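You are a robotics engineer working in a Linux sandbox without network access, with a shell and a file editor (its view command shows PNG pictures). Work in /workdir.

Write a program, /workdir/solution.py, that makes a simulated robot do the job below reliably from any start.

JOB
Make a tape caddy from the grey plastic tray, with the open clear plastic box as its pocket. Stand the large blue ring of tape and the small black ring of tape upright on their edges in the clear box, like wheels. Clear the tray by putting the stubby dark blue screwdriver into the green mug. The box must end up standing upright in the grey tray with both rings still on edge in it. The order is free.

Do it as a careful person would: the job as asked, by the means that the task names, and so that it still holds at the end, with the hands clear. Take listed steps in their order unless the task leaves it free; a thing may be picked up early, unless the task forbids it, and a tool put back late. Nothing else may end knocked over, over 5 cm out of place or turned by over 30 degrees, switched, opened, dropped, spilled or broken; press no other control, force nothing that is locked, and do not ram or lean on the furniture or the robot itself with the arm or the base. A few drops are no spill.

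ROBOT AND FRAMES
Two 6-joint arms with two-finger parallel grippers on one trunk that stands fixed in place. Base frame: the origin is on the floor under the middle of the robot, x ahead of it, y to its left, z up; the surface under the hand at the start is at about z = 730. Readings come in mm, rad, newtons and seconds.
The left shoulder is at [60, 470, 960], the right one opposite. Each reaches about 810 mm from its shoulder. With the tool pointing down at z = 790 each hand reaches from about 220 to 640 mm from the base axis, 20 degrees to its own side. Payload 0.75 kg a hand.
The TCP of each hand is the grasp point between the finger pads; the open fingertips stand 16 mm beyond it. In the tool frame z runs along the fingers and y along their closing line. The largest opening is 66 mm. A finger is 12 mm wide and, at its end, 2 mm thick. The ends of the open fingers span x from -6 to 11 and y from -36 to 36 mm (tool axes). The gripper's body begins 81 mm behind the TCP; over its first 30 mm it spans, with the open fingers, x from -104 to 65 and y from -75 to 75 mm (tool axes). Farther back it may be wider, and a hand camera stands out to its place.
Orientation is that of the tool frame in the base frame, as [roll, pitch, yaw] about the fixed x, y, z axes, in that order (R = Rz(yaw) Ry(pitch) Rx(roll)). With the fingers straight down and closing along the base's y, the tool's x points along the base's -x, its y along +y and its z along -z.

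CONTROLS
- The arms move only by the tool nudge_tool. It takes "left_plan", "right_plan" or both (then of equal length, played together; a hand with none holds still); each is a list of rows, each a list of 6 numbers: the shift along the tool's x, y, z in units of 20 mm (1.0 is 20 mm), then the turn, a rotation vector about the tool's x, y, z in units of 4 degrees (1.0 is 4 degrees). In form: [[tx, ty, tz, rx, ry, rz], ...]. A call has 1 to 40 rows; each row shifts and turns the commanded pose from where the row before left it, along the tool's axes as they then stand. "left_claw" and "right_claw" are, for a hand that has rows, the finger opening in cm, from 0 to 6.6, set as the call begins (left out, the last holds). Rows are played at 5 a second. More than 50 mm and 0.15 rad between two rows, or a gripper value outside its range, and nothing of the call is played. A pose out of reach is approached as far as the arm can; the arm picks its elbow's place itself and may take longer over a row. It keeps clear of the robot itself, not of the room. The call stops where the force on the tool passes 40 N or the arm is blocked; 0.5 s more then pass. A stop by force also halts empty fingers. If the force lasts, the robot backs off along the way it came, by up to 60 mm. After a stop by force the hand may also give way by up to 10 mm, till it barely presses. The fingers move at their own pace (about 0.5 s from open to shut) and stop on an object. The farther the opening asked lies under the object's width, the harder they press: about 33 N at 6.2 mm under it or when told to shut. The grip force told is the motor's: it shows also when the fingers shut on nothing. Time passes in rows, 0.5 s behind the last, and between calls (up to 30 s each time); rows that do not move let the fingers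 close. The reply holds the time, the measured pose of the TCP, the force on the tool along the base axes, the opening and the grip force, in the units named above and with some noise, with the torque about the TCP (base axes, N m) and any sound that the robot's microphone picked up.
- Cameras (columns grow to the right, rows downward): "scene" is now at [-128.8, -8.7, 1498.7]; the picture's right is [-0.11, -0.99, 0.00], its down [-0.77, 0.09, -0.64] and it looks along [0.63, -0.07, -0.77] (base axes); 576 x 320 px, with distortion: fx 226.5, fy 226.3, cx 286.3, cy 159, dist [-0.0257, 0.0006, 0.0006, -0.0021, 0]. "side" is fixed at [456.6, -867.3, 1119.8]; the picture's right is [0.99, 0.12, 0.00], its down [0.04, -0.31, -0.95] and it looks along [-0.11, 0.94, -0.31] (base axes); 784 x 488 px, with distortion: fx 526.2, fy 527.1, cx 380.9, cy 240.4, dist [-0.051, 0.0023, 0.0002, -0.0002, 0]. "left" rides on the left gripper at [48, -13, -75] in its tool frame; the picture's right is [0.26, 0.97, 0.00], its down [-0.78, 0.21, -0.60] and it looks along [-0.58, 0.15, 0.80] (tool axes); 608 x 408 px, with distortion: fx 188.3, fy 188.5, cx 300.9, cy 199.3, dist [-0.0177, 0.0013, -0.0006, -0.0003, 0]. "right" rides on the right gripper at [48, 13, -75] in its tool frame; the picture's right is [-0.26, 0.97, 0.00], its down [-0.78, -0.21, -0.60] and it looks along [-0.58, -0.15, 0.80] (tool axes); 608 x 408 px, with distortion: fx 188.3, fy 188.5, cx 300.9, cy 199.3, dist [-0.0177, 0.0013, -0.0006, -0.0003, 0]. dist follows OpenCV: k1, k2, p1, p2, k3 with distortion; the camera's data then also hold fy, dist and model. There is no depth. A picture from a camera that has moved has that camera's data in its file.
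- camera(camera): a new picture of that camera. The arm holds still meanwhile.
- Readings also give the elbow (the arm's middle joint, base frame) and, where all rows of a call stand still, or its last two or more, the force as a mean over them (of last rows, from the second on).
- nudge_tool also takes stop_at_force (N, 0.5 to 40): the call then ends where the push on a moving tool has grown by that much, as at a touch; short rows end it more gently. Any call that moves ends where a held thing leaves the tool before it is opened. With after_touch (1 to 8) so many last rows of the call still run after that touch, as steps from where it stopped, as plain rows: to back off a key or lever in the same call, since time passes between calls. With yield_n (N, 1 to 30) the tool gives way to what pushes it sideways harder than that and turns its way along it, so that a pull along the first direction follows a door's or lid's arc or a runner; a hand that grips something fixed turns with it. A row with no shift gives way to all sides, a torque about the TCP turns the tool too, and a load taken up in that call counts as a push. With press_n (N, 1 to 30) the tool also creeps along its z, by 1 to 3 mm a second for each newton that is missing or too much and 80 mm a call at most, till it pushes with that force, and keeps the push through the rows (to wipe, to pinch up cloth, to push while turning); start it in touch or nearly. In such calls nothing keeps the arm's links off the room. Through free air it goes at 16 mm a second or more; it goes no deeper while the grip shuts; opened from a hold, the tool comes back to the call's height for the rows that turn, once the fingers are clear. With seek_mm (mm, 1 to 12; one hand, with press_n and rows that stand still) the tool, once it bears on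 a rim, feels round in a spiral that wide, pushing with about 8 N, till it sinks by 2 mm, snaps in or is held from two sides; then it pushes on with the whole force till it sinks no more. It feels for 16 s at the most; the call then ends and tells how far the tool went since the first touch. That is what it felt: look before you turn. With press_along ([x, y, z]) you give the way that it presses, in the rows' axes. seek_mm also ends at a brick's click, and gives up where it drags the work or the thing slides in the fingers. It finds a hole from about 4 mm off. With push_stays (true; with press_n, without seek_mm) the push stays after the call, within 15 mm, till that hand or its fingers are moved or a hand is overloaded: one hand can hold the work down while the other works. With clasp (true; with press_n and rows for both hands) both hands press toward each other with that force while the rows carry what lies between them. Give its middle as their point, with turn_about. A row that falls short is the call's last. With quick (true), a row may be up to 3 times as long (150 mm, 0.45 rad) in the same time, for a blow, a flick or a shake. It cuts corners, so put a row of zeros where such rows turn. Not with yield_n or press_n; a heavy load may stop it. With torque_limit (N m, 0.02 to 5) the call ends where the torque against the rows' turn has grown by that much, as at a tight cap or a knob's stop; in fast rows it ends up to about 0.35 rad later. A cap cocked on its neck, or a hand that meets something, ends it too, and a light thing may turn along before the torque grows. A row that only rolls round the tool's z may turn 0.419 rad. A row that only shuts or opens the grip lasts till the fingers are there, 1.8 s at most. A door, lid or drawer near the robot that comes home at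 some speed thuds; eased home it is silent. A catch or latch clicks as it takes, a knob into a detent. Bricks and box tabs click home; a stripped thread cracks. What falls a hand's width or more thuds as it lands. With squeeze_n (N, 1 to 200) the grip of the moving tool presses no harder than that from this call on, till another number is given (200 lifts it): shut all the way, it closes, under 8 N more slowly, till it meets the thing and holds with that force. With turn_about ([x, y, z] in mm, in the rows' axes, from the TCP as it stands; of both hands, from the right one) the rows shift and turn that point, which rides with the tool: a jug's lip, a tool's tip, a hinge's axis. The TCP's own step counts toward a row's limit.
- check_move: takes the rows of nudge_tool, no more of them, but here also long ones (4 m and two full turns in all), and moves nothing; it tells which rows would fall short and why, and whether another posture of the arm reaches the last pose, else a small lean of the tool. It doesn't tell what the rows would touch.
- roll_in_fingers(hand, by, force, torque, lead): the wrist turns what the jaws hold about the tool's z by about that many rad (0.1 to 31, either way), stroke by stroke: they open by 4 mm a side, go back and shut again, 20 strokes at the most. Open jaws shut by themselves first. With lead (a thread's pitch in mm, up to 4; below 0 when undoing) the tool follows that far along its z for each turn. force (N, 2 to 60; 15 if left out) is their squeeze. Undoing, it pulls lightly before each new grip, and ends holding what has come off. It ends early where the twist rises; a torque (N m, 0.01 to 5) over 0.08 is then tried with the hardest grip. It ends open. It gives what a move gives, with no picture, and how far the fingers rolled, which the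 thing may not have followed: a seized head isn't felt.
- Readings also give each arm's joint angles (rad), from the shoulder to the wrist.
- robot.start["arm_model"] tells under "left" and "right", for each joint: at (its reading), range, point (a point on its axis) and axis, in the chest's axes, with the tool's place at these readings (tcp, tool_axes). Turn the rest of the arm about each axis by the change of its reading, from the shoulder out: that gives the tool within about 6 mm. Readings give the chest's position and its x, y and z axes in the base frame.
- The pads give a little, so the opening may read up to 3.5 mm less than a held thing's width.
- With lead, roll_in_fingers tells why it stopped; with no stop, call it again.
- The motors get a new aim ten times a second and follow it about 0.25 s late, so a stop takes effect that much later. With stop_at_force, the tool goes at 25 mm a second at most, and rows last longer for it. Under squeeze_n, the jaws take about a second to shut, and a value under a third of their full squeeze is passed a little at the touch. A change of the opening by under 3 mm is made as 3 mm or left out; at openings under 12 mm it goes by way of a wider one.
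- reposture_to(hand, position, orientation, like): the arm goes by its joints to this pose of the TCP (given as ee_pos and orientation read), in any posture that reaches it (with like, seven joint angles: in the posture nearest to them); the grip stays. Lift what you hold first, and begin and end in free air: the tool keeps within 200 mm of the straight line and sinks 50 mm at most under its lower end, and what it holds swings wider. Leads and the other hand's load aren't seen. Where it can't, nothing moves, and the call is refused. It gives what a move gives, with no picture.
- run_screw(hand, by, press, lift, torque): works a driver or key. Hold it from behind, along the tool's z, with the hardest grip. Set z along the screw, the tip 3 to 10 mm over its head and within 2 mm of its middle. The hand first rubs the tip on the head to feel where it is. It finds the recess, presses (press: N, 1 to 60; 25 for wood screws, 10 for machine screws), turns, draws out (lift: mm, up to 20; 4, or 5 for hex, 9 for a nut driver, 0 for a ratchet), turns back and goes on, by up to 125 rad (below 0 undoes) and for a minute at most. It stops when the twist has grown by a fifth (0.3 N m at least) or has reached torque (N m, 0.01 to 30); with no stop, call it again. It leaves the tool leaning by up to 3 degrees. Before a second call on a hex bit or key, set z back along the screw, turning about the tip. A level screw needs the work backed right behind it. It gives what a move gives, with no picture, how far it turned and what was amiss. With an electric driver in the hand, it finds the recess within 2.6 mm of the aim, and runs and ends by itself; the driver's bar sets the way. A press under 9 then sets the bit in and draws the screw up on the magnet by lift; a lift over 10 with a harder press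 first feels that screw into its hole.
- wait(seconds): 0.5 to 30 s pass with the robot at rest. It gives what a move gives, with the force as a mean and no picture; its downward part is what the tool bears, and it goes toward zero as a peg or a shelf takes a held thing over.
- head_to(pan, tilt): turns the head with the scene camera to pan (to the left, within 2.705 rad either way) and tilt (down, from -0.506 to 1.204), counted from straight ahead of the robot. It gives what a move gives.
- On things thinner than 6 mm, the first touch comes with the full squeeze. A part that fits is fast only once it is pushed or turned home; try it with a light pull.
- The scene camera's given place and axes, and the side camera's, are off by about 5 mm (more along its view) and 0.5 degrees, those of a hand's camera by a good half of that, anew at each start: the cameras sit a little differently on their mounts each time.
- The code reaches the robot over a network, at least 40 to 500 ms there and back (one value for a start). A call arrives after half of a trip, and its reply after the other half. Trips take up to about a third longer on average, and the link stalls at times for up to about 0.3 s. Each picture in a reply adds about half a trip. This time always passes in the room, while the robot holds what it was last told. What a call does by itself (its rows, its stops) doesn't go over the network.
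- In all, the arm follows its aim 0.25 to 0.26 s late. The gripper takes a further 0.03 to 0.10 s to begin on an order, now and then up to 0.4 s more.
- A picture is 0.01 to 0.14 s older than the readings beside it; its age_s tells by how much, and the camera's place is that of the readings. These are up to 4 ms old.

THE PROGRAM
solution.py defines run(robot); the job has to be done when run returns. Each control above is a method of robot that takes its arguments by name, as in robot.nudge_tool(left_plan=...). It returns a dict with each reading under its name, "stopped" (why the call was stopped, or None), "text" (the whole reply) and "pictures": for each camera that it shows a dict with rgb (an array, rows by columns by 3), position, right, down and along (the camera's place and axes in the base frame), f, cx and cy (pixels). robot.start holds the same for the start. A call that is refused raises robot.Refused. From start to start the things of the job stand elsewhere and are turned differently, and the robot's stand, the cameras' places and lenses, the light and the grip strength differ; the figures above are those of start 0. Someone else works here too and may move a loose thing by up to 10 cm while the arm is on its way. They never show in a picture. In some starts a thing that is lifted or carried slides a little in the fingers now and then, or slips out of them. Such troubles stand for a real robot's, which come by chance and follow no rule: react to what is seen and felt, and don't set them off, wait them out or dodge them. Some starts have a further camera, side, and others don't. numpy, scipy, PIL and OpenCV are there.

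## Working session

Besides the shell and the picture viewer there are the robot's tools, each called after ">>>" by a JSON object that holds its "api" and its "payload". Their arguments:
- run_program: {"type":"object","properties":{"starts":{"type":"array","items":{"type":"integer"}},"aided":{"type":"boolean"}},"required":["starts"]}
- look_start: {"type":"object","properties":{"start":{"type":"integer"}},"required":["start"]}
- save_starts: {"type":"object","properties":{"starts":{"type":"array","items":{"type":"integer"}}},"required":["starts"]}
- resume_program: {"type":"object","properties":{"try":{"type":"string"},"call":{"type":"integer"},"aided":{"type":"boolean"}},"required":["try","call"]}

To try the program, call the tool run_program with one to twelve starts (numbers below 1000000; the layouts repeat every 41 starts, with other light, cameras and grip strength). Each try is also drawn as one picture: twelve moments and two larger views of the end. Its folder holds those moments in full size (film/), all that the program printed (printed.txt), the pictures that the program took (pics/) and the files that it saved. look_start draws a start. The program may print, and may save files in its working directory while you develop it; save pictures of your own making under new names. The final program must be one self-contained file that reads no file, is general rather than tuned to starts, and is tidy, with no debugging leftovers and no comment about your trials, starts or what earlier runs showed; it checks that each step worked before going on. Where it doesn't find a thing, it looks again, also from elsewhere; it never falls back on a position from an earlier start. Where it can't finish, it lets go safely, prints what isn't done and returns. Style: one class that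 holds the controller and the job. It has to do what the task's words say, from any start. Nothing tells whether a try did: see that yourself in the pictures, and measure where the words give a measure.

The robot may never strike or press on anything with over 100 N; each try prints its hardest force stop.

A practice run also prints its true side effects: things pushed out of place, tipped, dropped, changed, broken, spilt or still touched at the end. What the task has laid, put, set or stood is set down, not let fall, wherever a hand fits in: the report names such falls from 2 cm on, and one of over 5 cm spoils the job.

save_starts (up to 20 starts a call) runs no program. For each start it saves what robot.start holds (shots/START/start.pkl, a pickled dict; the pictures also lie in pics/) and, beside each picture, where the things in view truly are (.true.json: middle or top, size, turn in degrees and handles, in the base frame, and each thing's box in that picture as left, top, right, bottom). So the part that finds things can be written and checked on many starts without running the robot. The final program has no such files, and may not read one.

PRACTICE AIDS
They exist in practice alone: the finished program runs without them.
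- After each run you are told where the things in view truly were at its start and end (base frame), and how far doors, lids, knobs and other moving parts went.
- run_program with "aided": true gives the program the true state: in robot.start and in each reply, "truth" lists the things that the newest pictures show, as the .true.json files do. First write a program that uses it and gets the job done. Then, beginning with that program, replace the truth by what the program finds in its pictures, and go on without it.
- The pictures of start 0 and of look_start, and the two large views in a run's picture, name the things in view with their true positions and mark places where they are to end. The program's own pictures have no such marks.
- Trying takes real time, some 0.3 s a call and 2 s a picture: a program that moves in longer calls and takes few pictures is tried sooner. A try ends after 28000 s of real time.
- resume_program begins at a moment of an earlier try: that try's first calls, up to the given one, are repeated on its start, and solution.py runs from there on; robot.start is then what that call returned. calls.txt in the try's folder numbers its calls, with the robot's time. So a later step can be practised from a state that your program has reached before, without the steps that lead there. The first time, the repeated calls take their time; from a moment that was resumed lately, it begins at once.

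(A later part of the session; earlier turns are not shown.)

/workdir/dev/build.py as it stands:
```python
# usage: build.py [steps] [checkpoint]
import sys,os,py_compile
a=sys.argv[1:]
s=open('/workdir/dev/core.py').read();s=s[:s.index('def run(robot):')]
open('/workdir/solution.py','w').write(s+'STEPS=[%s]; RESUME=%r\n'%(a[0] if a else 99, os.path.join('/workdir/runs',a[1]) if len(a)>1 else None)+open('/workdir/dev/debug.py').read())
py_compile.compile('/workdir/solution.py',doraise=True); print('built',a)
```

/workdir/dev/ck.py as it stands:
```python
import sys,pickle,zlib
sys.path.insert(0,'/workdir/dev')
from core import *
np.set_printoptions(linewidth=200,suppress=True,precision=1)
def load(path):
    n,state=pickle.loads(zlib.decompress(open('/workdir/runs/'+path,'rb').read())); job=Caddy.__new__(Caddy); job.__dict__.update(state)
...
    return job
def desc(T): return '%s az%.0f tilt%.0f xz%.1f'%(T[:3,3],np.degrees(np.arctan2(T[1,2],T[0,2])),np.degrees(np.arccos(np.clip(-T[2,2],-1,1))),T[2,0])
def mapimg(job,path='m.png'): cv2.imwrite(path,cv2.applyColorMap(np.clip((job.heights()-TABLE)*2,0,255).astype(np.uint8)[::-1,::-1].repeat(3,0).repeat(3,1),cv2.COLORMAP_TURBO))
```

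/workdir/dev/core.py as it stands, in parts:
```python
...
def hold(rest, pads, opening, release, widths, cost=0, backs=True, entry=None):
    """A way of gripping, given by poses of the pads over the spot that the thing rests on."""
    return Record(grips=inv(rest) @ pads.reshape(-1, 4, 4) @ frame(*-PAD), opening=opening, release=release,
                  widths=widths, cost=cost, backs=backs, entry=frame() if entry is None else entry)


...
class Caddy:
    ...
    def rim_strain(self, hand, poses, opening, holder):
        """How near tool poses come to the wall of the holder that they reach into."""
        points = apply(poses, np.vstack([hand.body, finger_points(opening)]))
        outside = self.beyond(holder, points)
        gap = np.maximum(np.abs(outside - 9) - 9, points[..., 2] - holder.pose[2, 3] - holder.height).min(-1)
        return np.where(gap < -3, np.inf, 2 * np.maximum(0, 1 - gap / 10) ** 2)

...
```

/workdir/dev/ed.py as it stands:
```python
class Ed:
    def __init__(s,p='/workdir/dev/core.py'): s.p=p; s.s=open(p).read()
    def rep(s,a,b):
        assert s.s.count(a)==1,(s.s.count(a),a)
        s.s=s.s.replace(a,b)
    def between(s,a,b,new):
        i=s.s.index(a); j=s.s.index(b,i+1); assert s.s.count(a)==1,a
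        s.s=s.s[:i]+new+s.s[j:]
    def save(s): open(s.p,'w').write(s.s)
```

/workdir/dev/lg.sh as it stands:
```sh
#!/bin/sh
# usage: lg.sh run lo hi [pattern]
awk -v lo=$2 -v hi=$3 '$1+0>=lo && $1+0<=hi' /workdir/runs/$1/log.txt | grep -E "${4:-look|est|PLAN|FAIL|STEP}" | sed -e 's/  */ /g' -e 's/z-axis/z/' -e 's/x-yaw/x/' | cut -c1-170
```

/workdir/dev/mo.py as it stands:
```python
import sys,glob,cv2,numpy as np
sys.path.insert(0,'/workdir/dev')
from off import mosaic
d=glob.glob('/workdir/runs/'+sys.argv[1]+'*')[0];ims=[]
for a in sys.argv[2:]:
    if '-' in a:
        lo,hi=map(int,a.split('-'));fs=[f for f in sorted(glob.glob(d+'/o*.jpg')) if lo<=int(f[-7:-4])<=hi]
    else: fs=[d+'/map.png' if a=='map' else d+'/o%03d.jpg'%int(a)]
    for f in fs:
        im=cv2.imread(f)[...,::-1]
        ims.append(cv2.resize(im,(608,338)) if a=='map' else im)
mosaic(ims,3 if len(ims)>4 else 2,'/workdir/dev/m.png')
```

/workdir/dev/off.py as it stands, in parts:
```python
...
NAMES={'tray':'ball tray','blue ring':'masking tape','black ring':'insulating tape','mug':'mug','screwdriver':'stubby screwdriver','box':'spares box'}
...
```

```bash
        other, sides = self.black if thing is self.blue else self.blue, np.array([-1, 1]) * (28 - thing.width * 0.66)
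        if self.in_place(other):
            beside = (inv(holder.pose) @ other.pose)[1, 3]
            sides = [(beside - np.copysign(other.width / 2 + 29, beside)) / 2]
        places = holder.pose @ frames(y=sides, z=[4], yaw=[90]) @ thing.rests[1][0]
        wrong_side = (places[:, 1, 3] < holder.pose[1, 3]) == (thing is self.black)
        return Record(holder=holder, places=places, cost=1.0 * wrong_side, lift=80, stops=(66, 48, 28, 6))

    def table_goal(self, thing, hand):
        """Poses on the open table, rated by room, by the way there, and by the grip that is to follow."""
        final = self.final_goal(thing)
        last = min(self.hands, key=lambda hand: norm(hand.shoulder - thing.holder.pose[:3, 3]))
        spots, cost = self.open_spots(thing)
        reach = np.max([norm(spots[:, :2, 3] - each.shoulder[:2], axis=1) for each in (hand, last)], 0)
        cost += norm(spots[:, :2, 3] - thing.pose[:2, 3], axis=1) / 600
        keep = np.argsort(cost + np.maximum(0, reach - 580) / 40)[:36]
        rests = np.vstack([frame(yaw=np.arange(0, period or 1, 15)) @ rest for rest, period in thing.rests])
        places = (spots[keep, None] @ rests).reshape(-1, 4, 4)
        sequel = np.full(len(places), 12.0)
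        for hold in thing.holds:
            onward = self.ways_to(final, last, thing, hold, hold.grips) + hold.cost
            for k in np.argsort(onward)[:min(4, np.isfinite(onward).sum())]:
                tools = places[:, None] @ thing.symmetry @ hold.grips[k]
                sequel = np.minimum(sequel, onward[k] + self.pick_cost(last, thing, hold, tools).min(1))
        return Record(holder=None, places=places, cost=np.repeat(cost[keep], len(rests)) + 0.6 * sequel,
                      lift=30, stops=(7,))

    def plans(self, thing, make_goal):
        """The hands and grips that can take a thing to a goal, each with what that takes."""
        for hand in self.hands:
            goal = None
            for hold in thing.holds:
                tools = self.variants(thing)[:, None] @ hold.grips
                picks = self.pick_cost(hand, thing, hold, tools) + hold.cost + 0.5 * (hand is self.left)
                picks += 0.1 * np.abs(self.joints_for(hand, tools) - self.joints(hand)).max(-1)
                for tool in thing.tried:
                    picks += 2 * np.exp(-apart(tool, tools.reshape(-1, 4, 4)) / 40).reshape(picks.shape)
                for k in np.flatnonzero(np.isfinite(picks.min(0))):
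                    goal = goal or make_goal(thing, hand)
                    yield Record(hand=hand, hold=hold, grip=hold.grips[k], tool=tools[np.argmin(picks[:, k]), k],
                                 cost=picks[:, k].min() + self.ways_to(goal, hand, thing, hold, hold.grips[[k]])[0],
                                 make_goal=make_goal)

    def choose(self, thing):
        """The easiest way to bring a thing to its place or, failing that, to a better spot on the table."""
        plans = list(self.plans(thing, self.final_goal))
        if not any(plan.cost < 8 for plan in plans):
            plans += self.plans(thing, self.table_goal)
        if not any(np.isfinite(plan.cost) for plan in plans):
            raise Failed(f"there is no way to move the {thing.name}")
        return min(plans, key=lambda plan: plan.cost)

    # ---------------------------------------------------------------- picking and placing

    def pick(self, thing, plan):
        """Comes up to a thing, looking at it again from afar and from close by, and grips it."""
        hand, hold, tool, seen = plan.hand, plan.hold, plan.tool, False
        thing.tried.append(tool)
        self.make_way(hand)
        self.travel(hand, tool @ frame(z=-95))
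        for gap in (40, 0):
            thing.mark = None
            seen |= self.look(hand, thing)
            tools = self.variants(thing) @ plan.grip
            if apart(tool, tools).min() > 25:
                raise Failed(f"the {thing.name} has moved")
            if not (thing.checked and (seen or gap)):
                thing.checked = False
                raise Failed(f"the {thing.name} is not where it was")
            tool = tools[np.argmin(apart(tool, tools))]
            if gap:
                self.glide(hand, tool @ hold.entry @ frame(z=-gap), within=2, speed=18)
        thing.checked = False
        self.glide(hand, tool @ hold.entry @ frame(z=-26), opening=hold.opening, within=1.5)
        if self.glide(hand, *[tool @ hold.entry] * int(hold.entry[:3, 3].any()), tool, speed=8, learn=False) > 7:
            self.glide(hand, self.tool(hand) @ frame(z=-50))
            raise Failed(f"something is in the way of the {thing.name}")
        self.set_fingers(hand, 0)
        if not hold.widths[0] <= self.width(hand) <= hold.widths[1]:
            self.set_fingers(hand, hold.opening)
            self.glide(hand, self.tool(hand) @ frame(z=-50))
            raise Failed(f"the grip missed the {thing.name}")
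        hand.held, hand.hold, thing.carried, thing.mark = thing, hold, True, None
        hand.grip = plan.grip @ frame(*(untwist(inv(tool) @ self.tool(hand))[3:] * [1, 0, 1]))

    def hover(self, hand, make_goal):
        """Carries the held thing over its place, makes sure of that place, and aims again from there."""
        thing, tool, arrived = hand.held, None, False
        for attempt in range(7):
            goal = make_goal(thing, hand)
            tools = goal.places[:, None] @ thing.symmetry @ hand.grip
            cost, tools = self.place_cost(hand, thing, hand.hold, goal, tools).ravel(), tools.reshape(-1, 4, 4)
            if not np.isfinite(cost).any():
                break
            tool, earlier = tools[np.argmin(cost + (apart(tool, tools) / 30 if attempt else 0))], tool
            if arrived and apart(tool, earlier) < 15:
                return goal, tool
            self.travel(hand, frame(z=goal.lift) @ tool)
            holders = [goal.holder] if goal.holder else []
            for holder in holders:
                holder.checked &= attempt > 0
            self.look(hand, *holders)
            arrived = all(holder.checked for holder in holders)
            self.verify(*holders)
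        raise Failed(f"there is no way to set the {thing.name} down")

    def place(self, hand, make_goal):
        """Lifts the held thing, lowers it at its place until it rests, and lets go."""
        self.glide(hand, frame(z=35) @ self.tool(hand))
        self.look(hand)
        goal, tool = self.hover(hand, make_goal)
        for height in goal.stops:
            if self.glide(hand, frame(z=height) @ tool, within=1.5, speed=10) > 6:
                raise Failed(f"something is in the way of the {hand.held.name}")
        self.glide(hand, frame(z=-2) @ tool, speed=4, learn=False)
        self.let_go(hand)

    def let_go(self, hand):
        thing, hold = self.unload(hand), hand.hold
        self.set_fingers(hand, hold.release)
        away = self.tool(hand) @ frame(z=-60) if hold.backs else frame(z=60) @ self.tool(hand)
        self.glide(hand, away, speed=10)
        self.glide(hand, frame(z=20) @ away @ frame(z=-30), speed=25, opening=66)
        self.look(hand, thing)

    def unload(self, hand):
        """Notes that the held thing now rests below the hand, and that all near it may have been moved."""
        thing = hand.held
        thing.pose = self.settled(thing, self.tool(hand) @ inv(hand.grip))
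        hand.held, thing.carried = None, False
        for other in self.things:
            if other.pose is not None and other is not self.tray and norm((other.pose - thing.pose)[:2, 3]) < 90:
                other.checked = False
        return thing

    def transfer(self, thing):
        """Moves a thing once; if it cannot be set down as planned, it goes back on the table."""
        self.map_table()
        plan = self.choose(thing)
        self.pick(thing, plan)
        for make_goal in [plan.make_goal] * 3 + [self.table_goal] * 3:
            try:
                return self.place(plan.hand, make_goal)
            except Failed as failure:
                if not thing.carried:
                    raise
                print(failure)
        self.lower(plan.hand)

    def lower(self, hand):
        """Brings the held thing straight down until it rests on whatever is there, and lets go."""
        while apply(self.tool(hand) @ inv(hand.grip), hand.held.body)[:, 2].min() > TABLE + 3:
            if self.glide(hand, frame(z=-6) @ self.tool(hand), speed=4, learn=False) > 3.5:
                break
        self.let_go(hand)

    # ---------------------------------------------------------------- the job

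    def in_place(self, thing):
        """Whether a thing is in its holder, and standing as it should."""
        if thing.pose is None or thing.carried:
            return False
        if thing is self.box:
            return self.beyond(self.tray, apply(thing.pose, thing.body[thing.body[:, 2] < 10])).max() < 3
        return self.beyond(thing.holder, thing.pose[:3, 3]) < 0 and (thing is self.driver or abs(thing.pose[2, 2]) < 0.3)

    def ready_for(self, thing):
        """Whether the steps that must come before this thing's have been done."""
        if thing is self.box:
            return self.driver.pose is None or self.beyond(self.tray, self.driver.pose[:3, 3]) > 0
        return thing is self.driver or self.in_place(self.box)

    def recover(self):
        """Frees the hands after a step that failed."""
        for hand in self.hands:
            if hand.held:
                self.lower(hand)
            elif self.tool(hand)[2, 3] < TABLE + 130:
                self.glide(hand, frame(z=60) @ self.tool(hand))

    def step(self, thing):
        """Moves a thing on toward its place, and tells whether there was any need and way to."""
        self.verify(thing.holder, thing)
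        if self.in_place(thing) or not self.ready_for(thing):
            return False
        self.transfer(thing)
        return True

    def work(self):
        order = [self.driver, self.box, self.black, self.blue]
        for thing in order * 3:
            for _ in range(4):
                try:
                    self.recover()
                    if not self.step(thing):
                        break
                except Failed as failure:
                    print(failure)
        for thing in order:
            if not (thing.checked and self.in_place(thing)):
                print(f"not done: the {thing.name} is not seen to stand in the {thing.holder.name}")
        self.park(*self.hands)

    def run(self):
        self.survey()
        self.work()


''')
e.save()
e=Ed('/workdir/dev/debug.py')
e.rep('''    def note(s,v,th,m):
        old=th.mark; super().note(v,th,m); s.txt+=' %s%s %.2f/%.1f'%(th.name[:3],'*' if th.mark is not old else '',m.quality,m.seen)''','''    def note(s,v,th,m,tr):
        old=th.mark; super().note(v,th,m,tr); s.txt+=' %s%s %.2f/%.1f'%(th.name[:3],('*' if th.mark is not old else '')+('' if tr else '~'),m.quality,m.seen)''')
e.rep("m.quality<=th.sure+.1","m.quality<=th.sure-.08")
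e.between("    def choose(","    def survey(",'''    def collar_in_mug(s,v):
        r=super().collar_in_mug(v); s.txt+=' COLLAR'*int(r); return r
    def choose(s,th):
        p=super().choose(th); s.say('PLAN',th.name,p.hand.name,p.make_goal.__name__[:5],'hold',[h is p.hold for h in th.holds].index(True),'cost %.2f'%p.cost,s.desc(p.tool),'cpu %.0f'%(time.process_time()-s.t0)); return p
    def place(s,*a):
        try: return super().place(*a)
        except Failed as f: s.say('PLACE FAILED',f); raise
    def step(s,th):
        if th.checked and th.holder.checked and s.in_place(th): return False
        n=len(s.robot.log)-1
        open('ck%03d.pkl'%n,'wb').write(zlib.compress(pickle.dumps((n,{k:v for k,v in s.__dict__.items() if k not in ('robot','out','view','fits','items')})),1))
        if STEPS[0]<=0: return False
        STEPS[0]-=1; s.say('STEP',th.name)
        try: return super().step(th)
        except Failed as f: s.say('FAILED',f); raise
''')
e.rep("        for old,new in zip(job.things,job_things()): old.__dict__.update(vars(new))\n","        for old,new in zip(job.things,job_things()): old.__dict__.update(vars(new)); old.__dict__.setdefault('checked',True); old.__dict__.setdefault('tried',[])\n        job.driver.holder,job.box.holder,job.black.holder,job.blue.holder=job.mug,job.tray,job.box,job.box\n        if job.driver.pose is None and getattr(job,'stowed',0): job.driver.pose=job.mug.pose@frame(z=54,pitch=180)\n")
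e.save()
e=Ed('/workdir/dev/ck.py')
e.rep("old.__dict__.update(vars(new))\n","old.__dict__.update(vars(new)); old.__dict__.setdefault('checked',True); old.__dict__.setdefault('tried',[])\n    job.driver.holder,job.box.holder,job.black.holder,job.blue.holder=job.mug,job.tray,job.box,job.box\n    if job.driver.pose is None and getattr(job,'stowed',0): job.driver.pose=job.mug.pose@frame(z=54,pitch=180)\n")
e.save()
EOF
cat > p2.py <<'EOF'
from ck import *
import time,glob
def show(path,name=None):
    job=load(path)
    th=[t for t in (job.driver,job.box,job.black,job.blue) if not job.in_place(t)]
    if not th: return
    th=th[0]; t=time.time()
    try: p=job.choose(th)
    except Failed as f: print(path,f); return
    t=time.time()-t; goal=p.make_goal(th,p.hand); tools=goal.places[:,None]@th.symmetry@p.grip
    c=job.place_cost(p.hand,th,p.hold,goal,tools).ravel(); T=tools.reshape(-1,4,4)[np.argmin(c)]
    print(path[4:].replace('start','').replace('.pkl',''),th.name[:3],p.hand.name[0],p.make_goal.__name__[:5],'h%d'%[h is p.hold for h in th.holds].index(True),'%.1f'%p.cost,desc(p.tool),'->',desc(T),'yz%.1f'%T[2,1],'c%.1f'%c.min(),'%.0fs'%t,flush=True)
if __name__=='__main__':
    for a in sys.argv[1:]:
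        for f in sorted(glob.glob('/workdir/runs/'+a)): show(f[14:])
EOF
OMP_NUM_THREADS=1 python3 p2.py '011_start8/ck*' '011_start9/ck0[23]*' '011_start3/ck*' | sed 's/  */ /g'
```

```text
8/ck028 scr r table h1 3.7 [ 627.2 -205.5 758.4] az0 tilt30 xz-0.5 -> [436.3 46.3 754.4] az30 tilt30 xz-0.5 yz0.0 c2.1 2s
8/ck046 scr l final h1 3.4 [458.2 -65.6 754.3] az-47 tilt31 xz-0.5 -> [525.9 245.5 817.3] az60 tilt34 xz0.6 yz-0.0 c0.5 1s
8/ck071 box r final h0 0.9 [ 371.2 -195.4 780.8] az-170 tilt28 xz0.4 -> [ 641. -245.1 784.7] az19 tilt28 xz0.4 yz-0.2 c0.4 1s
8/ck100 bla r table h2 1.4 [ 490.5 -349.5 748. ] az-72 tilt34 xz0.6 -> [ 477.8 -351.8 768. ] az-75 tilt56 xz-0.8 yz0.0 c1.1 5s
8/ck119 bla r final h0 1.9 [ 487.4 -359.5 789. ] az89 tilt0 xz-0.0 -> [ 637.6 -193.4 795.8] az-4 tilt24 xz-0.4 yz0.0 c1.6 0s
8/ck146 blu r final h1 3.3 [326.4 -93.1 749.2] az168 tilt32 xz0.5 -> [ 679.7 -209.1 827.1] az66 tilt65 xz-0.7 yz-0.6 c2.9 0s
8/ck166 blu r final h0 1.1 [ 371.2 -184.1 829.6] az-92 tilt0 xz-0.0 -> [ 622.4 -198.5 831. ] az-4 tilt36 xz-0.6 yz0.0 c1.0 0s
9/ck028 scr r table h1 4.1 [ 634. -153.2 758.3] az16 tilt31 xz-0.5 -> [386.3 96.3 754.4] az60 tilt30 xz-0.5 yz0.0 c2.1 2s
3/ck028 scr r table h1 3.3 [ 583.3 -146.7 758.5] az0 tilt25 xz-0.4 -> [333.1 94.2 754.5] az75 tilt25 xz-0.4 yz0.0 c1.9 2s
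3/ck032 scr r table h1 3.2 [ 584.2 -147.7 758.5] az2 tilt25 xz-0.4 -> [333.1 94.2 754.5] az75 tilt25 xz-0.4 yz0.0 c1.9 2s
3/ck053 scr l final h1 2.6 [322.7 76.3 754.5] az90 tilt25 xz-0.4 -> [375.2 280.3 816.7] az90 tilt39 xz0.6 yz0.0 c0.5 1s
3/ck073 box r final h0 0.8 [ 390.5 -240.4 781.6] az-149 tilt21 xz0.3 -> [ 601.8 -186. 785.2] az28 tilt20 xz0.3 yz-0.2 c0.4 1s
3/ck096 bla r table h2 1.4 [ 503.4 -378.5 748. ] az-72 tilt34 xz0.6 -> [ 515.8 -372.7 768. ] az-60 tilt56 xz-0.8 yz0.0 c1.1 4s
3/ck116 bla r final h0 1.7 [ 507.9 -355.7 787.8] az-151 tilt12 xz0.2 -> [ 596.7 -129.4 795.8] az2 tilt24 xz-0.4 yz0.0 c1.5 0s
3/ck137 blu r final h1 3.3 [345.1 -79.7 749.2] az144 tilt32 xz0.5 -> [ 640.4 -139.4 827.1] az71 tilt65 xz-0.7 yz-0.6 c2.9 0s
3/ck158 blu r final h0 1.2 [357.5 -39.7 829.6] az-92 tilt0 xz-0.0 -> [ 585.5 -133.9 832.6] az1 tilt24 xz0.4 yz-0.0 c1.0 0s
3/ck166 blu r final h0 1.1 [348.5 -44.4 828. ] az14 tilt12 xz0.2 -> [ 585.7 -134.2 832.6] az1 tilt24 xz0.4 yz-0.0 c1.0 0s
3/ck187 blu r final h0 2.1 [581.2 5.7 805.1] az16 tilt60 xz0.9 -> [ 586.4 -135.2 832.6] az1 tilt24 xz0.4 yz-0.0 c1.0 0s
```

```bash
cd /workdir/dev; python3 - <<'EOF'
from ed import Ed
e=Ed()
e.rep("pitch=[148, 180, 195, 206, 212])","pitch=[148, 154, 180, 206, 212])")
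e.rep("cost=np.tile([0.5, 0, 0, 0, 0], 2) + 3 * small)]","cost=3 * small)]")
e.rep('''            cost[able] += self.rim_strain(hand, tools[able], hold.release, goal.holder)
''','''            looks_away = np.clip(-4 * tools[able][:, 2, 0], 0, 1.6)
            cost[able] += looks_away + self.rim_strain(hand, tools[able], hold.release, goal.holder)
''')
e.save()
EOF
OMP_NUM_THREADS=1 python3 p2.py '011_start8/ck1[14]*' '011_start3/ck1[13]*' '011_start2/ck1*' '010_start1/ck1*' | sed 's/  */ /g'; python3 build.py
```

```text
8/ck119 bla r final h0 2.0 [ 487.4 -359.5 789. ] az89 tilt0 xz-0.0 -> [ 632.1 -193. 793.4] az-4 tilt24 xz0.4 yz-0.0 c1.8 0s
8/ck146 blu r final h1 4.7 [331.3 -92.7 752.4] az180 tilt32 xz-0.5 -> [ 682.5 -212.5 822.9] az66 tilt65 xz0.7 yz0.6 c3.8 0s
3/ck116 bla r final h0 2.0 [ 507.9 -355.7 787.8] az-151 tilt12 xz0.2 -> [ 591.2 -129.6 793.4] az2 tilt24 xz0.4 yz-0.0 c1.7 0s
3/ck137 blu r final h1 3.9 [341. -76.7 752.4] az144 tilt32 xz-0.5 -> [ 643.5 -142.5 822.9] az71 tilt65 xz0.7 yz0.6 c3.8 0s
2/ck102 box r final h0 1.5 [ 602.8 -314.9 785.6] az20 tilt21 xz0.3 -> [ 618.4 -278.3 785.7] az23 tilt21 xz0.3 yz-0.2 c1.2 1s
2/ck105 bla r table h2 1.2 [ 502.2 -383. 748. ] az-36 tilt34 xz0.6 -> [ 475.8 -372.7 768. ] az-60 tilt56 xz-0.8 yz0.0 c0.9 5s
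2/ck124 bla r final h0 1.3 [ 492.9 -372.4 787.8] az-150 tilt12 xz0.2 -> [ 600. -220.7 795.8] az-9 tilt12 xz0.2 yz0.0 c1.0 0s
2/ck153 blu r final h1 2.3 [406. -99.8 752.4] az120 tilt32 xz-0.5 -> [ 562.9 -218.2 805.3] az88 tilt59 xz0.8 yz-0.2 c2.2 0s
2/ck174 blu r final h0 1.1 [ 377.3 -119.5 828. ] az30 tilt12 xz0.2 -> [ 589.1 -212.4 832.6] az-9 tilt24 xz0.4 yz0.0 c1.0 0s
1/ck110 bla r final h0 2.3 [ 478.7 -359.8 789. ] az89 tilt0 xz-0.0 -> [ 641.9 -180.4 793.3] az3 tilt24 xz0.4 yz-0.0 c2.0 0s
1/ck139 blu r final h1 4.9 [423.3 -55. 752.4] az108 tilt32 xz-0.5 -> [ 688.9 -190.8 829.7] az69 tilt69 xz0.6 yz0.7 c4.8 0s
1/ck160 blu r final h0 1.2 [448.5 -55.3 824.6] az24 tilt24 xz0.4 -> [ 629.7 -184.4 827.2] az4 tilt36 xz0.6 yz-0.0 c1.0 0s
built []
```

>>> {"api": "run_program", "payload": {"starts": [2,3,4,5,6,9], "aided": true}}

```text
start 2: the program ran to its end; ended at 493 s after 193 calls; force stops 0; side effects: none; picture: runs/012_start2/film.png
truly, at the start (base frame, mm): masking tape middle [356.0, -128.0, 742.0], turned 95.0 degrees; spares box top [320.0, -395.0, 734.0], turned 18.0 degrees; insulating tape middle [496.0, -394.0, 739.0], turned 116.0 degrees; stubby screwdriver middle [610.0, -250.0, 750.0], turned -180.0 degrees; mug middle [548.0, 201.0, 777.0], turned 80.0 degrees; spares box middle [320.0, -395.0, 760.0], turned 18.0 degrees; ball tray top [610.0, -250.0, 734.0], turned -90.0 degrees; sponge middle [545.0, 30.0, 746.0]; ball tube cap middle [660.0, -30.0, 868.0], turned -180.0 degrees; ball tube middle [660.0, -30.0, 797.0], turned -180.0 degrees; lid middle [350.0, -550.0, 748.0], turned -180.0 degrees; usb stick middle [586.0, -425.0, 734.0], turned -110.0 degrees
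truly, at the end (base frame, mm): masking tape middle [602.0, -252.0, 792.0], turned 178.0 degrees; spares box top [608.0, -244.0, 738.0], turned 178.0 degrees; insulating tape middle [614.0, -226.0, 769.0], turned 2.0 degrees; stubby screwdriver middle [549.0, 189.0, 784.0], turned 26.0 degrees; mug middle [548.0, 200.0, 777.0], turned 81.0 degrees; spares box middle [608.0, -244.0, 764.0], turned 178.0 degrees; ball tray top [611.0, -251.0, 734.0], turned -90.0 degrees; lid middle [350.0, -550.0, 748.0], turned -180.0 degrees
something is in the way of the blue ring

start 3: the program ran to its end; ended at 505 s after 216 calls; force stops 0; side effects: none; picture: runs/012_start3/film.png
truly, at the start (base frame, mm): masking tape middle [367.0, -42.0, 742.0], turned -169.0 degrees; spares box top [385.0, -282.0, 734.0], turned -178.0 degrees; insulating tape middle [503.0, -388.0, 739.0], turned -114.0 degrees; stubby screwdriver middle [610.0, -150.0, 750.0], turned -180.0 degrees; mug middle [468.0, 299.0, 777.0], turned -22.0 degrees; spares box middle [385.0, -282.0, 760.0], turned -178.0 degrees; ball tray top [610.0, -150.0, 734.0], turned -90.0 degrees; lid middle [350.0, -450.0, 748.0], turned -180.0 degrees; usb stick middle [586.0, -325.0, 734.0], turned -110.0 degrees; sponge middle [545.0, 130.0, 746.0]; ball tube cap middle [660.0, 70.0, 868.0], turned -180.0 degrees; ball tray middle [610.0, -150.0, 746.0], turned -90.0 degrees; ball tube middle [660.0, 70.0, 797.0], turned -180.0 degrees
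truly, at the end (base frame, mm): masking tape middle [615.0, -159.0, 794.0], turned -2.0 degrees; spares box top [605.0, -148.0, 738.0], turned -2.0 degrees; insulating tape middle [638.0, -133.0, 769.0], turned 178.0 degrees; stubby screwdriver middle [450.0, 312.0, 783.0], turned 88.0 degrees; mug middle [468.0, 299.0, 777.0], turned -22.0 degrees; spares box middle [605.0, -148.0, 764.0], turned -2.0 degrees; ball tray top [612.0, -150.0, 734.0], turned -90.0 degrees; lid middle [350.0, -450.0, 748.0], turned -180.0 degrees
truly, parts that move: space bar slides from 0 (shut) to 1 (open) mm: -0 at the start, -0 to -0 on the way, -0 at the end
the screwdriver slipped out of the fingers
the screwdriver slipped out of the fingers
something is in the way of the black ring

start 4: the program ran to its end; ended at 515 s after 207 calls; force stops 0; side effects: none; picture: runs/012_start4/film.png
truly, at the start (base frame, mm): masking tape middle [363.0, -60.0, 742.0], turned -8.0 degrees; spares box top [418.0, -317.0, 734.0], turned 129.0 degrees; insulating tape middle [554.0, -397.0, 739.0], turned 87.0 degrees; stubby screwdriver middle [660.0, -200.0, 750.0], turned 180.0 degrees; mug middle [570.0, 249.0, 777.0], turned -6.0 degrees; spares box middle [418.0, -317.0, 760.0], turned 129.0 degrees; ball tray top [660.0, -200.0, 734.0], turned -90.0 degrees; sponge middle [595.0, 80.0, 746.0]; ball tube cap middle [710.0, 20.0, 868.0], turned 180.0 degrees; ball tube middle [710.0, 20.0, 797.0], turned 180.0 degrees; lid middle [400.0, -500.0, 748.0], turned 180.0 degrees
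truly, at the end (base frame, mm): masking tape middle [660.0, -211.0, 794.0], turned 173.0 degrees; spares box top [653.0, -194.0, 738.0], turned -8.0 degrees; insulating tape middle [659.0, -187.0, 769.0], turned 175.0 degrees; stubby screwdriver middle [476.0, 268.0, 783.0], turned 75.0 degrees; mug middle [492.0, 260.0, 777.0], turned -6.0 degrees; spares box middle [653.0, -194.0, 764.0], turned -8.0 degrees; ball tray top [659.0, -208.0, 734.0], turned -89.0 degrees; lid middle [400.0, -500.0, 748.0], turned 180.0 degrees
truly, parts that move: top pedestal drawer slides from 0 (shut) to 455 (open) mm: 0 at the start, 0 to 0 on the way, 0 at the end; space bar slides from 0 (shut) to 1 (open) mm: -0 at the start, -0 to -0 on the way, -0 at the end
something is in the way of the blue ring

start 5: the program ran to its end; ended at 515 s after 184 calls; force stops 0; side effects: none; picture: runs/012_start5/film.png
truly, at the start (base frame, mm): masking tape middle [364.0, 10.0, 742.0], turned -22.0 degrees; spares box top [411.0, -330.0, 734.0], turned 114.0 degrees; insulating tape middle [586.0, -450.0, 739.0], turned -86.0 degrees; stubby screwdriver middle [660.0, -200.0, 750.0], turned 180.0 degrees; mug middle [574.0, 236.0, 777.0], turned -94.0 degrees; spares box middle [411.0, -330.0, 760.0], turned 114.0 degrees; ball tray top [660.0, -200.0, 734.0], turned -90.0 degrees; lid middle [400.0, -500.0, 748.0], turned 180.0 degrees; sponge middle [595.0, 80.0, 746.0]; usb stick middle [636.0, -375.0, 734.0], turned -110.0 degrees; ball tube cap middle [710.0, 20.0, 868.0], turned 180.0 degrees
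truly, at the end (base frame, mm): masking tape middle [658.0, -211.0, 794.0], turned 178.0 degrees; spares box top [654.0, -200.0, 738.0], turned -2.0 degrees; insulating tape middle [687.0, -186.0, 769.0], turned 177.0 degrees; stubby screwdriver middle [585.0, 254.0, 783.0], turned 36.0 degrees; mug middle [574.0, 236.0, 777.0], turned -94.0 degrees; spares box middle [654.0, -200.0, 764.0], turned -2.0 degrees; ball tray top [662.0, -199.0, 734.0], turned -90.0 degrees; lid middle [400.0, -500.0, 748.0], turned 180.0 degrees
truly, parts that move: top pedestal drawer slides from 0 (shut) to 455 (open) mm: 0 at the start, 0 to 0 on the way, 0 at the end; space bar slides from 0 (shut) to 1 (open) mm: -0 at the start, -0 to -0 on the way, -0 at the end
there is no way to set the screwdriver down

start 6: the program ran to its end; ended at 471 s after 208 calls; force stops 0; side effects: none; picture: runs/012_start6/film.png
truly, at the start (base frame, mm): masking tape middle [444.0, 79.0, 742.0], turned 89.0 degrees; spares box top [365.0, -247.0, 734.0], turned 100.0 degrees; insulating tape middle [536.0, -449.0, 739.0], turned 75.0 degrees; stubby screwdriver middle [660.0, -200.0, 750.0], turned 180.0 degrees; mug middle [574.0, 229.0, 777.0], turned 171.0 degrees; spares box middle [365.0, -247.0, 760.0], turned 100.0 degrees; ball tray top [660.0, -200.0, 734.0], turned -90.0 degrees; sponge middle [595.0, 80.0, 746.0]; lid middle [400.0, -500.0, 748.0], turned 180.0 degrees; ball tube cap middle [710.0, 20.0, 868.0], turned 180.0 degrees; ball tube middle [710.0, 20.0, 797.0], turned 180.0 degrees; usb stick middle [636.0, -375.0, 734.0], turned -110.0 degrees
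truly, at the end (base frame, mm): masking tape middle [667.0, -206.0, 792.0], turned -1.0 degrees; spares box top [656.0, -193.0, 738.0], turned -3.0 degrees; insulating tape middle [665.0, -179.0, 769.0], turned 178.0 degrees; stubby screwdriver middle [595.0, 228.0, 783.0], turned 32.0 degrees; mug middle [574.0, 229.0, 777.0], turned 171.0 degrees; spares box middle [656.0, -193.0, 764.0], turned -3.0 degrees; ball tray top [659.0, -201.0, 734.0], turned -90.0 degrees; lid middle [400.0, -500.0, 748.0], turned 180.0 degrees
truly, parts that move: top pedestal drawer slides from 0 (shut) to 455 (open) mm: 0 at the start, 0 to 0 on the way, 0 at the end; space bar slides from 0 (shut) to 1 (open) mm: -0 at the start, -0 to -0 on the way, -0 at the end
the box has moved
something is in the way of the black ring
something is in the way of the black ring

start 9: the program ran to its end; ended at 546 s after 220 calls; force stops 0; side effects: none; picture: runs/012_start9/film.png
truly, at the start (base frame, mm): masking tape middle [354.0, -35.0, 742.0], turned 68.0 degrees; spares box top [384.0, -266.0, 734.0], turned 102.0 degrees; insulating tape middle [503.0, -284.0, 739.0], turned 160.0 degrees; stubby screwdriver middle [660.0, -150.0, 750.0], turned 180.0 degrees; mug middle [596.0, 310.0, 777.0], turned 69.0 degrees; spares box middle [384.0, -266.0, 760.0], turned 102.0 degrees; ball tray top [660.0, -150.0, 734.0], turned -90.0 degrees; sponge middle [595.0, 130.0, 746.0]; ball tube cap middle [710.0, 70.0, 868.0], turned 180.0 degrees; ball tube middle [710.0, 70.0, 797.0], turned 180.0 degrees
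truly, at the end (base frame, mm): masking tape middle [663.0, -154.0, 792.0], turned 179.0 degrees; spares box top [661.0, -139.0, 738.0], turned 174.0 degrees; insulating tape middle [629.0, -127.0, 769.0], turned 177.0 degrees; stubby screwdriver middle [594.0, 299.0, 784.0], turned 47.0 degrees; mug middle [596.0, 310.0, 777.0], turned 69.0 degrees; spares box middle [661.0, -139.0, 764.0], turned 174.0 degrees; ball tray top [661.0, -149.0, 734.0], turned -90.0 degrees; lid middle [400.0, -450.0, 748.0], turned 180.0 degrees
truly, parts that move: top pedestal drawer slides from 0 (shut) to 455 (open) mm: 0 at the start, 0 to 0 on the way, 0 at the end; space bar slides from 0 (shut) to 1 (open) mm: -0 at the start, -0 to -0 on the way, -0 at the end; laptop lid turns from 0 (shut) to 135 (open) degrees: 122.3 at the start, 122.3 to 122.3 on the way, 122.3 at the end
there is no way to set the box down
there is no way to set the box down
there is no way to set the box down
```

```bash
cd /workdir/dev; cat > fin.py <<'EOF'
import sys,glob,pickle,re,numpy as np
from off import NAMES
for a in sys.argv[1:]:
  for d in sorted(glob.glob('/workdir/runs/'+a+'*'),key=lambda d:int(d.split('start')[1])):
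    L=pickle.load(open(d+'/log.pkl','rb')); T={}
    for name,k,r in L:
        for t in r.get('truth') or []:
            for kk,n in NAMES.items():
                if t['name']==n and ('top' in t)==(kk=='tray'): T[kk]=t
    txt=open(d+'/log.txt').read(); s=''
    if 'box' in T and 'blue ring' in T:
        b=T['box']; y=np.radians(b['yaw']); R=np.array([[np.cos(y),np.sin(y)],[-np.sin(y),np.cos(y)]])*np.sign(np.cos(y))
        s='box tilt %s'%b.get('tilt')
        for k in ('black ring','blue ring'): t=T[k]; s+=' | %s %s z%.0f tilt %s'%(k[:3],(R@(np.array(t['centre'][:2])-b['centre'][:2])).round(),t['centre'][2],t.get('tilt'))
    print(d[14:],s,'|',txt.strip().split('\n')[-1][4:],'fails',[m for m in re.findall(r'^ *(\d+) (?:PLACE )?FAILED',txt,re.M)])
EOF
python3 fin.py 012; ./lg.sh 012_start2 150 200 'PLAN|look|glide|travel|FAIL|fingers|est' | cut -c1-160
```

```text
012_start2 box tilt 0 | bla [ 5. 18.] z769 tilt 90 | blu [-6. -8.] z792 tilt 90 | cpu 53 clock 492.9 fails ['167']
012_start3 box tilt 0 | bla [32. 16.] z769 tilt 90 | blu [ 10. -11.] z794 tilt 90 | cpu 62 clock 504.8 fails ['35', '35', '50', '50', '163']
012_start4 box tilt 0 | bla [5. 8.] z769 tilt 90 | blu [  9. -16.] z794 tilt 90 | cpu 56 clock 514.8 fails ['179']
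012_start5 box tilt 0 | bla [32. 15.] z769 tilt 90 | blu [  4. -11.] z794 tilt 90 | cpu 54 clock 514.5 fails ['61']
012_start6 box tilt 0 | bla [ 8. 14.] z769 tilt 90 | blu [ 12. -12.] z792 tilt 90 | cpu 52 clock 471.4 fails ['80', '136', '150']
012_start9 box tilt 0 | bla [-33.   9.] z769 tilt 90 | blu [  4. -15.] z792 tilt 90 | cpu 55 clock 546.3 fails ['88', '90', '92']
150 look r ['blu'] blu* 1.00/0.9
150 est [ 362.8 -121.4 742.4] z -168.9 0.2 x 23.7 | true [356.0, -128.0, 742.0] 95.0 0 [730.0, 755.0]
152 glide r [ 375.4 -172.3 786.3] az168 tilt32 xz-0.5 err [0.8 0.7 0.3] [ 0.2 0.6 -0. ] n2 F [-8. -6.6 4.2] w 66.1
153 look r ['blu'] blu* 0.96/0.8
153 est [ 363.6 -122. 742.6] z -152.1 0.1 x 26.5 | true [356.0, -128.0, 742.0] 95.0 0 [730.0, 755.0]
154 glide r [ 368.9 -171.4 774.4] az168 tilt32 xz-0.5 err [ 0.2 0.9 -0.7] [-0. 0.1 0.4] n1 F [4.3 1.1 5.6] w 42.0
155 glide r [ 355.4 -168.5 752.4] az168 tilt32 xz-0.5 err [-0.6 -0.6 1. ] [-0. 0.1 0. ] n1 F [3.4 2.2 3.1] w 42.0
156 fingers 0 16.2 [ 354.4 -168.9 753. ]
157 glide r [ 354.4 -168.9 788. ] az167 tilt32 xz-0.5 err [-1.7 -3.3 -1. ] [-0.8 0.2 -0.2] n1 F [ 13.5 9.2 -10.9] w 16.2
158 look r [] HELD 0.95/0.4 n1 rot[ 0.5 -0.4 1. ] sh[ 0.4 1.9 -2.7] w16.2
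158 est [ 364. -127.1 777.8] z 85.4 0.4 x 167.2 | true [357.0, -133.0, 777.0] 93.0 0 [764.0, 790.0]
160 travel r [ 655.7 -255.1 899.9] az70 tilt65 xz0.7 err [ 0.5 -2.1 -2.1] q [ 4 61 55 74 62 38] rows 72 w 16.2
161 look r ['box'] HELD 0.84/0.4 n1 rot[ 0.2 0.7 -0.3] sh[ 0.2 -0.1 0.8] w16.2 [box?45 0.00/0.0] [box?130 0.00/0.0] [box?310 0.00/0.0]
161 est [ 618.4 -239.2 734.2] z 165.2 0.1 x 0.4 | true [608.0, -244.0, 764.0] 179.0 0 [734.0, 795.0]
161 est [ 618.6 -247.5 870.8] z -89.3 90.1 x 0.8 | true [609.0, -255.0, 867.0] -179.0 89 [789.0, 946.0]
162 travel r [ 507.8 -187.6 944.2] az-80 tilt0 xz-0.0 err [-1.2 0.2 -3.5] q [ 32 51 43 -1 92 116] rows 24 w 16.2
163 look r ['box'] HELD 0.97/0.4 n1 rot[ 0.3 0.1 -0.2] sh[ 0.1 -0.3 -0.3] w16.2 tra 0.98/0.6 bla 0.90/1.0 (box 0.46/0.5) [box?45 0.49/0.6] box* 0.49/0.6
163 est [ 596.9 -213. 734. ] z -54.1 0.0 x 1.0 | true [608.0, -244.0, 764.0] 179.0 0 [734.0, 795.0]
163 est [ 459.8 -189. 934.8] z -77.8 32.0 x -81.4 | true [453.0, -196.0, 933.0] -158.0 31 [888.0, 978.0]
164 travel r [ 628. -204. 907.] az65 tilt70 xz0.6 err [ 1.2 1.1 -2.1] q [11 55 68 89 53 15] rows 27 w 16.2
165 look r ['box'] HELD 0.86/0.4 n1 rot[-0.5 -0.1 0.4] sh[-0.5 0.5 -0.3] w16.2 [box?45 0.00/0.0] [box?130 0.00/0.0] [box?310 0.00/0.0]
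165 est [ 596.9 -213. 734. ] z -54.1 0.0 x 1.0 | true [608.0, -244.0, 764.0] 179.0 0 [734.0, 795.0]
165 est [ 598. -193.8 871.3] z -89.6 90.5 x 0.8 | true [589.0, -201.0, 868.0] -179.0 90 [793.0, 943.0]
166 glide r [ 627.5 -203.5 892.8] az66 tilt69 xz0.6 err [ 0.9 -0.2 0.3] [-0.1 -0.4 0.4] n1 F [-0.9 0.2 5.7] w 16.2
167 glide r [ 627.5 -203.5 874.8] az66 tilt69 xz0.6 err [ 1.7 0.3 11.9] [-0.9 0.1 0.9] n1 F [-8.8 -0.5 10.8] w 16.2
167 PLACE FAILED something is in the way of the blue ring
168 glide r [ 629.2 -203.2 921.7] az65 tilt70 xz0.6 err [ 0.3 -1.5 -0.9] [-0.1 -0.2 0.5] n1 F [ 3.7 0.6 -9.9] w 16.2
169 look r [] HELD 0.85/0.4 n1 rot[ 0.2 0.1 -0. ] sh[ 0.1 0.1 -0.1] w16.2 mug~ 1.00/0.4
169 est [ 598.3 -194.7 888.1] z -89.9 91.1 x 1.1 | true [590.0, -201.0, 885.0] 179.0 90 [810.0, 961.0]
170 travel r [ 627.1 -204.1 906.6] az65 tilt70 xz0.6 err [-1.9 0.6 -6.1] q [11 55 68 88 53 14] rows 3 w 16.2
171 look r ['box'] HELD 0.86/0.4 n1 rot[-0.2 -0.2 0.1] sh[-0.1 -0. -0.1] w16.2 [box?45 0.00/0.0] [box?130 0.00/0.0] [box?310 0.00/0.0]
171 est [ 596.6 -213.6 734. ] z -53.9 0.0 x 1.0 | true [608.0, -244.0, 764.0] 178.0 0 [734.0, 795.0]
171 est [ 594.4 -195.4 866.8] z -88.7 89.4 x 0.7 | true [586.0, -202.0, 863.0] -176.0 88 [788.0, 938.0]
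173 travel r [ 525.8 -113.6 903.7] az-0 tilt45 xz0.7 err [ 0.8 -2.9 -3.4] q [ 47 45 71 -52 46 -96] rows 78 w 16.2
174 look r ['box'] HELD 0.94/0.4 n1 rot[ 0.5 -0.5 -0.6] sh[ 0.4 -0.6 0.7] w16.2 tra 0.88/0.7 bla 0.64/1.0 (box 0.20/0.6) [box?45 0.56/0.8] box* 0.56/0.8
174 est [ 619.1 -237.9 734. ] z 146.0 0.0 x -0.7 | true [608.0, -244.0, 764.0] 178.0 0 [734.0, 795.0]
174 est [535.9 -69.6 899. ] z -179.7 76.7 x 178.0 | true [530.0, -77.0, 896.0] 93.0 76 [826.0, 966.0]
176 travel r [ 650. -256.2 907. ] az64 tilt70 xz0.6 err [ 3.4 -2.1 0.1] q [ 5 57 63 85 57 17] rows 79 w 16.2
177 look r ['box'] HELD 0.89/0.4 n1 rot[-0.4 -0.1 0.3] sh[-0.3 0.2 -0.4] w16.2 [box?45 0.00/0.0] [box?130 0.00/0.0] [box?310 0.00/0.0]
177 est [ 619.1 -237.9 734. ] z 146.0 0.0 x -0.7 | true [608.0, -244.0, 764.0] 178.0 0 [734.0, 795.0]
177 est [ 622.2 -248.2 873.1] z -91.2 90.1 x -1.1 | true [614.0, -255.0, 870.0] 180.0 89 [795.0, 945.0]
179 glide r [ 650. -255.8 892.9] az64 tilt70 xz0.6 err [-0.5 0.7 0.1] [-0.2 0.3 0.3] n2 F [-20.1 -1.6 3.5] w 16.2
181 glide r [ 650. -255.8 874.9] az64 tilt70 xz0.6 err [ 0.6 -0.1 0.9] [-0.2 -0.1 0.1] n2 F [-9.4 -0.7 3.9] w 16.2
182 glide r [ 650. -255.8 854.9] az64 tilt70 xz0.6 err [-0.7 -0.2 -0.9] [ 0.2 -0.2 0.4] n1 F [-18.6 -1.6 5.2] w 16.2
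183 glide r [ 650. -255.8 832.9] az64 tilt70 xz0.6 err [-0.4 -0. -1.3] [ 0.1 0.1 -0.2] n1 F [-19.7 -0.9 6. ] w 16.2
184 glide r [ 650. -255.8 824.9] az64 tilt70 xz0.6 err [2. 0.4 5.5] [-0.4 0.1 0.2] n1 F [-12.7 -2. 7.1] w 16.2
185 fingers 40 40.0 [ 652.1 -255.8 828.6]
186 glide r [ 627.6 -306.6 848.9] az64 tilt70 xz0.6 err [0.7 1.3 3.3] [ 0.2 0.4 -0.5] n1 F [19.1 1.2 -9.9] w 40.0
187 glide r [ 615.3 -332. 879.1] az64 tilt70 xz0.6 err [-0.2 -0.5 0.2] [-0.2 -0.2 0.3] n1 F [18.5 -0.7 -9.7] w 66.1
188 look r ['blu'] tra 0.89/0.6 blu* 0.86/0.8 box 0.53/0.5
188 est [ 612.2 -245.3 793.8] z -91.4 90.0 x -1.4 | true [602.0, -252.0, 792.0] 178.0 90 [723.0, 861.0]
190 travel r [ 574.8 -217.3 952.4] az-0 tilt15 xz0.3 err [-1.3 -3.1 0.1] q [ 28 49 44 -8 78 -147] rows 61 w 66.1
191 look r ['bla'] tra 0.89/0.7 blu 0.96/1.0 bla 0.96/0.8 mug~ 0.77/0.5 box 0.74/0.8
191 est [ 624.1 -217.1 768.9] z 92.8 89.9 x 3.4 | true [614.0, -226.0, 769.0] 2.0 90 [731.0, 807.0]
193 travel r [ 280. -500. 1080.] az0 tilt0 xz-0.0 err [-1. 2. -1.5] q [ -7 -14 101 -1 97 -3] rows 41 w 66.1
```

```bash
cd /workdir/dev; python3 mo.py 012_start2 161 163 174 177 188 191
```

```text
(no output)
```

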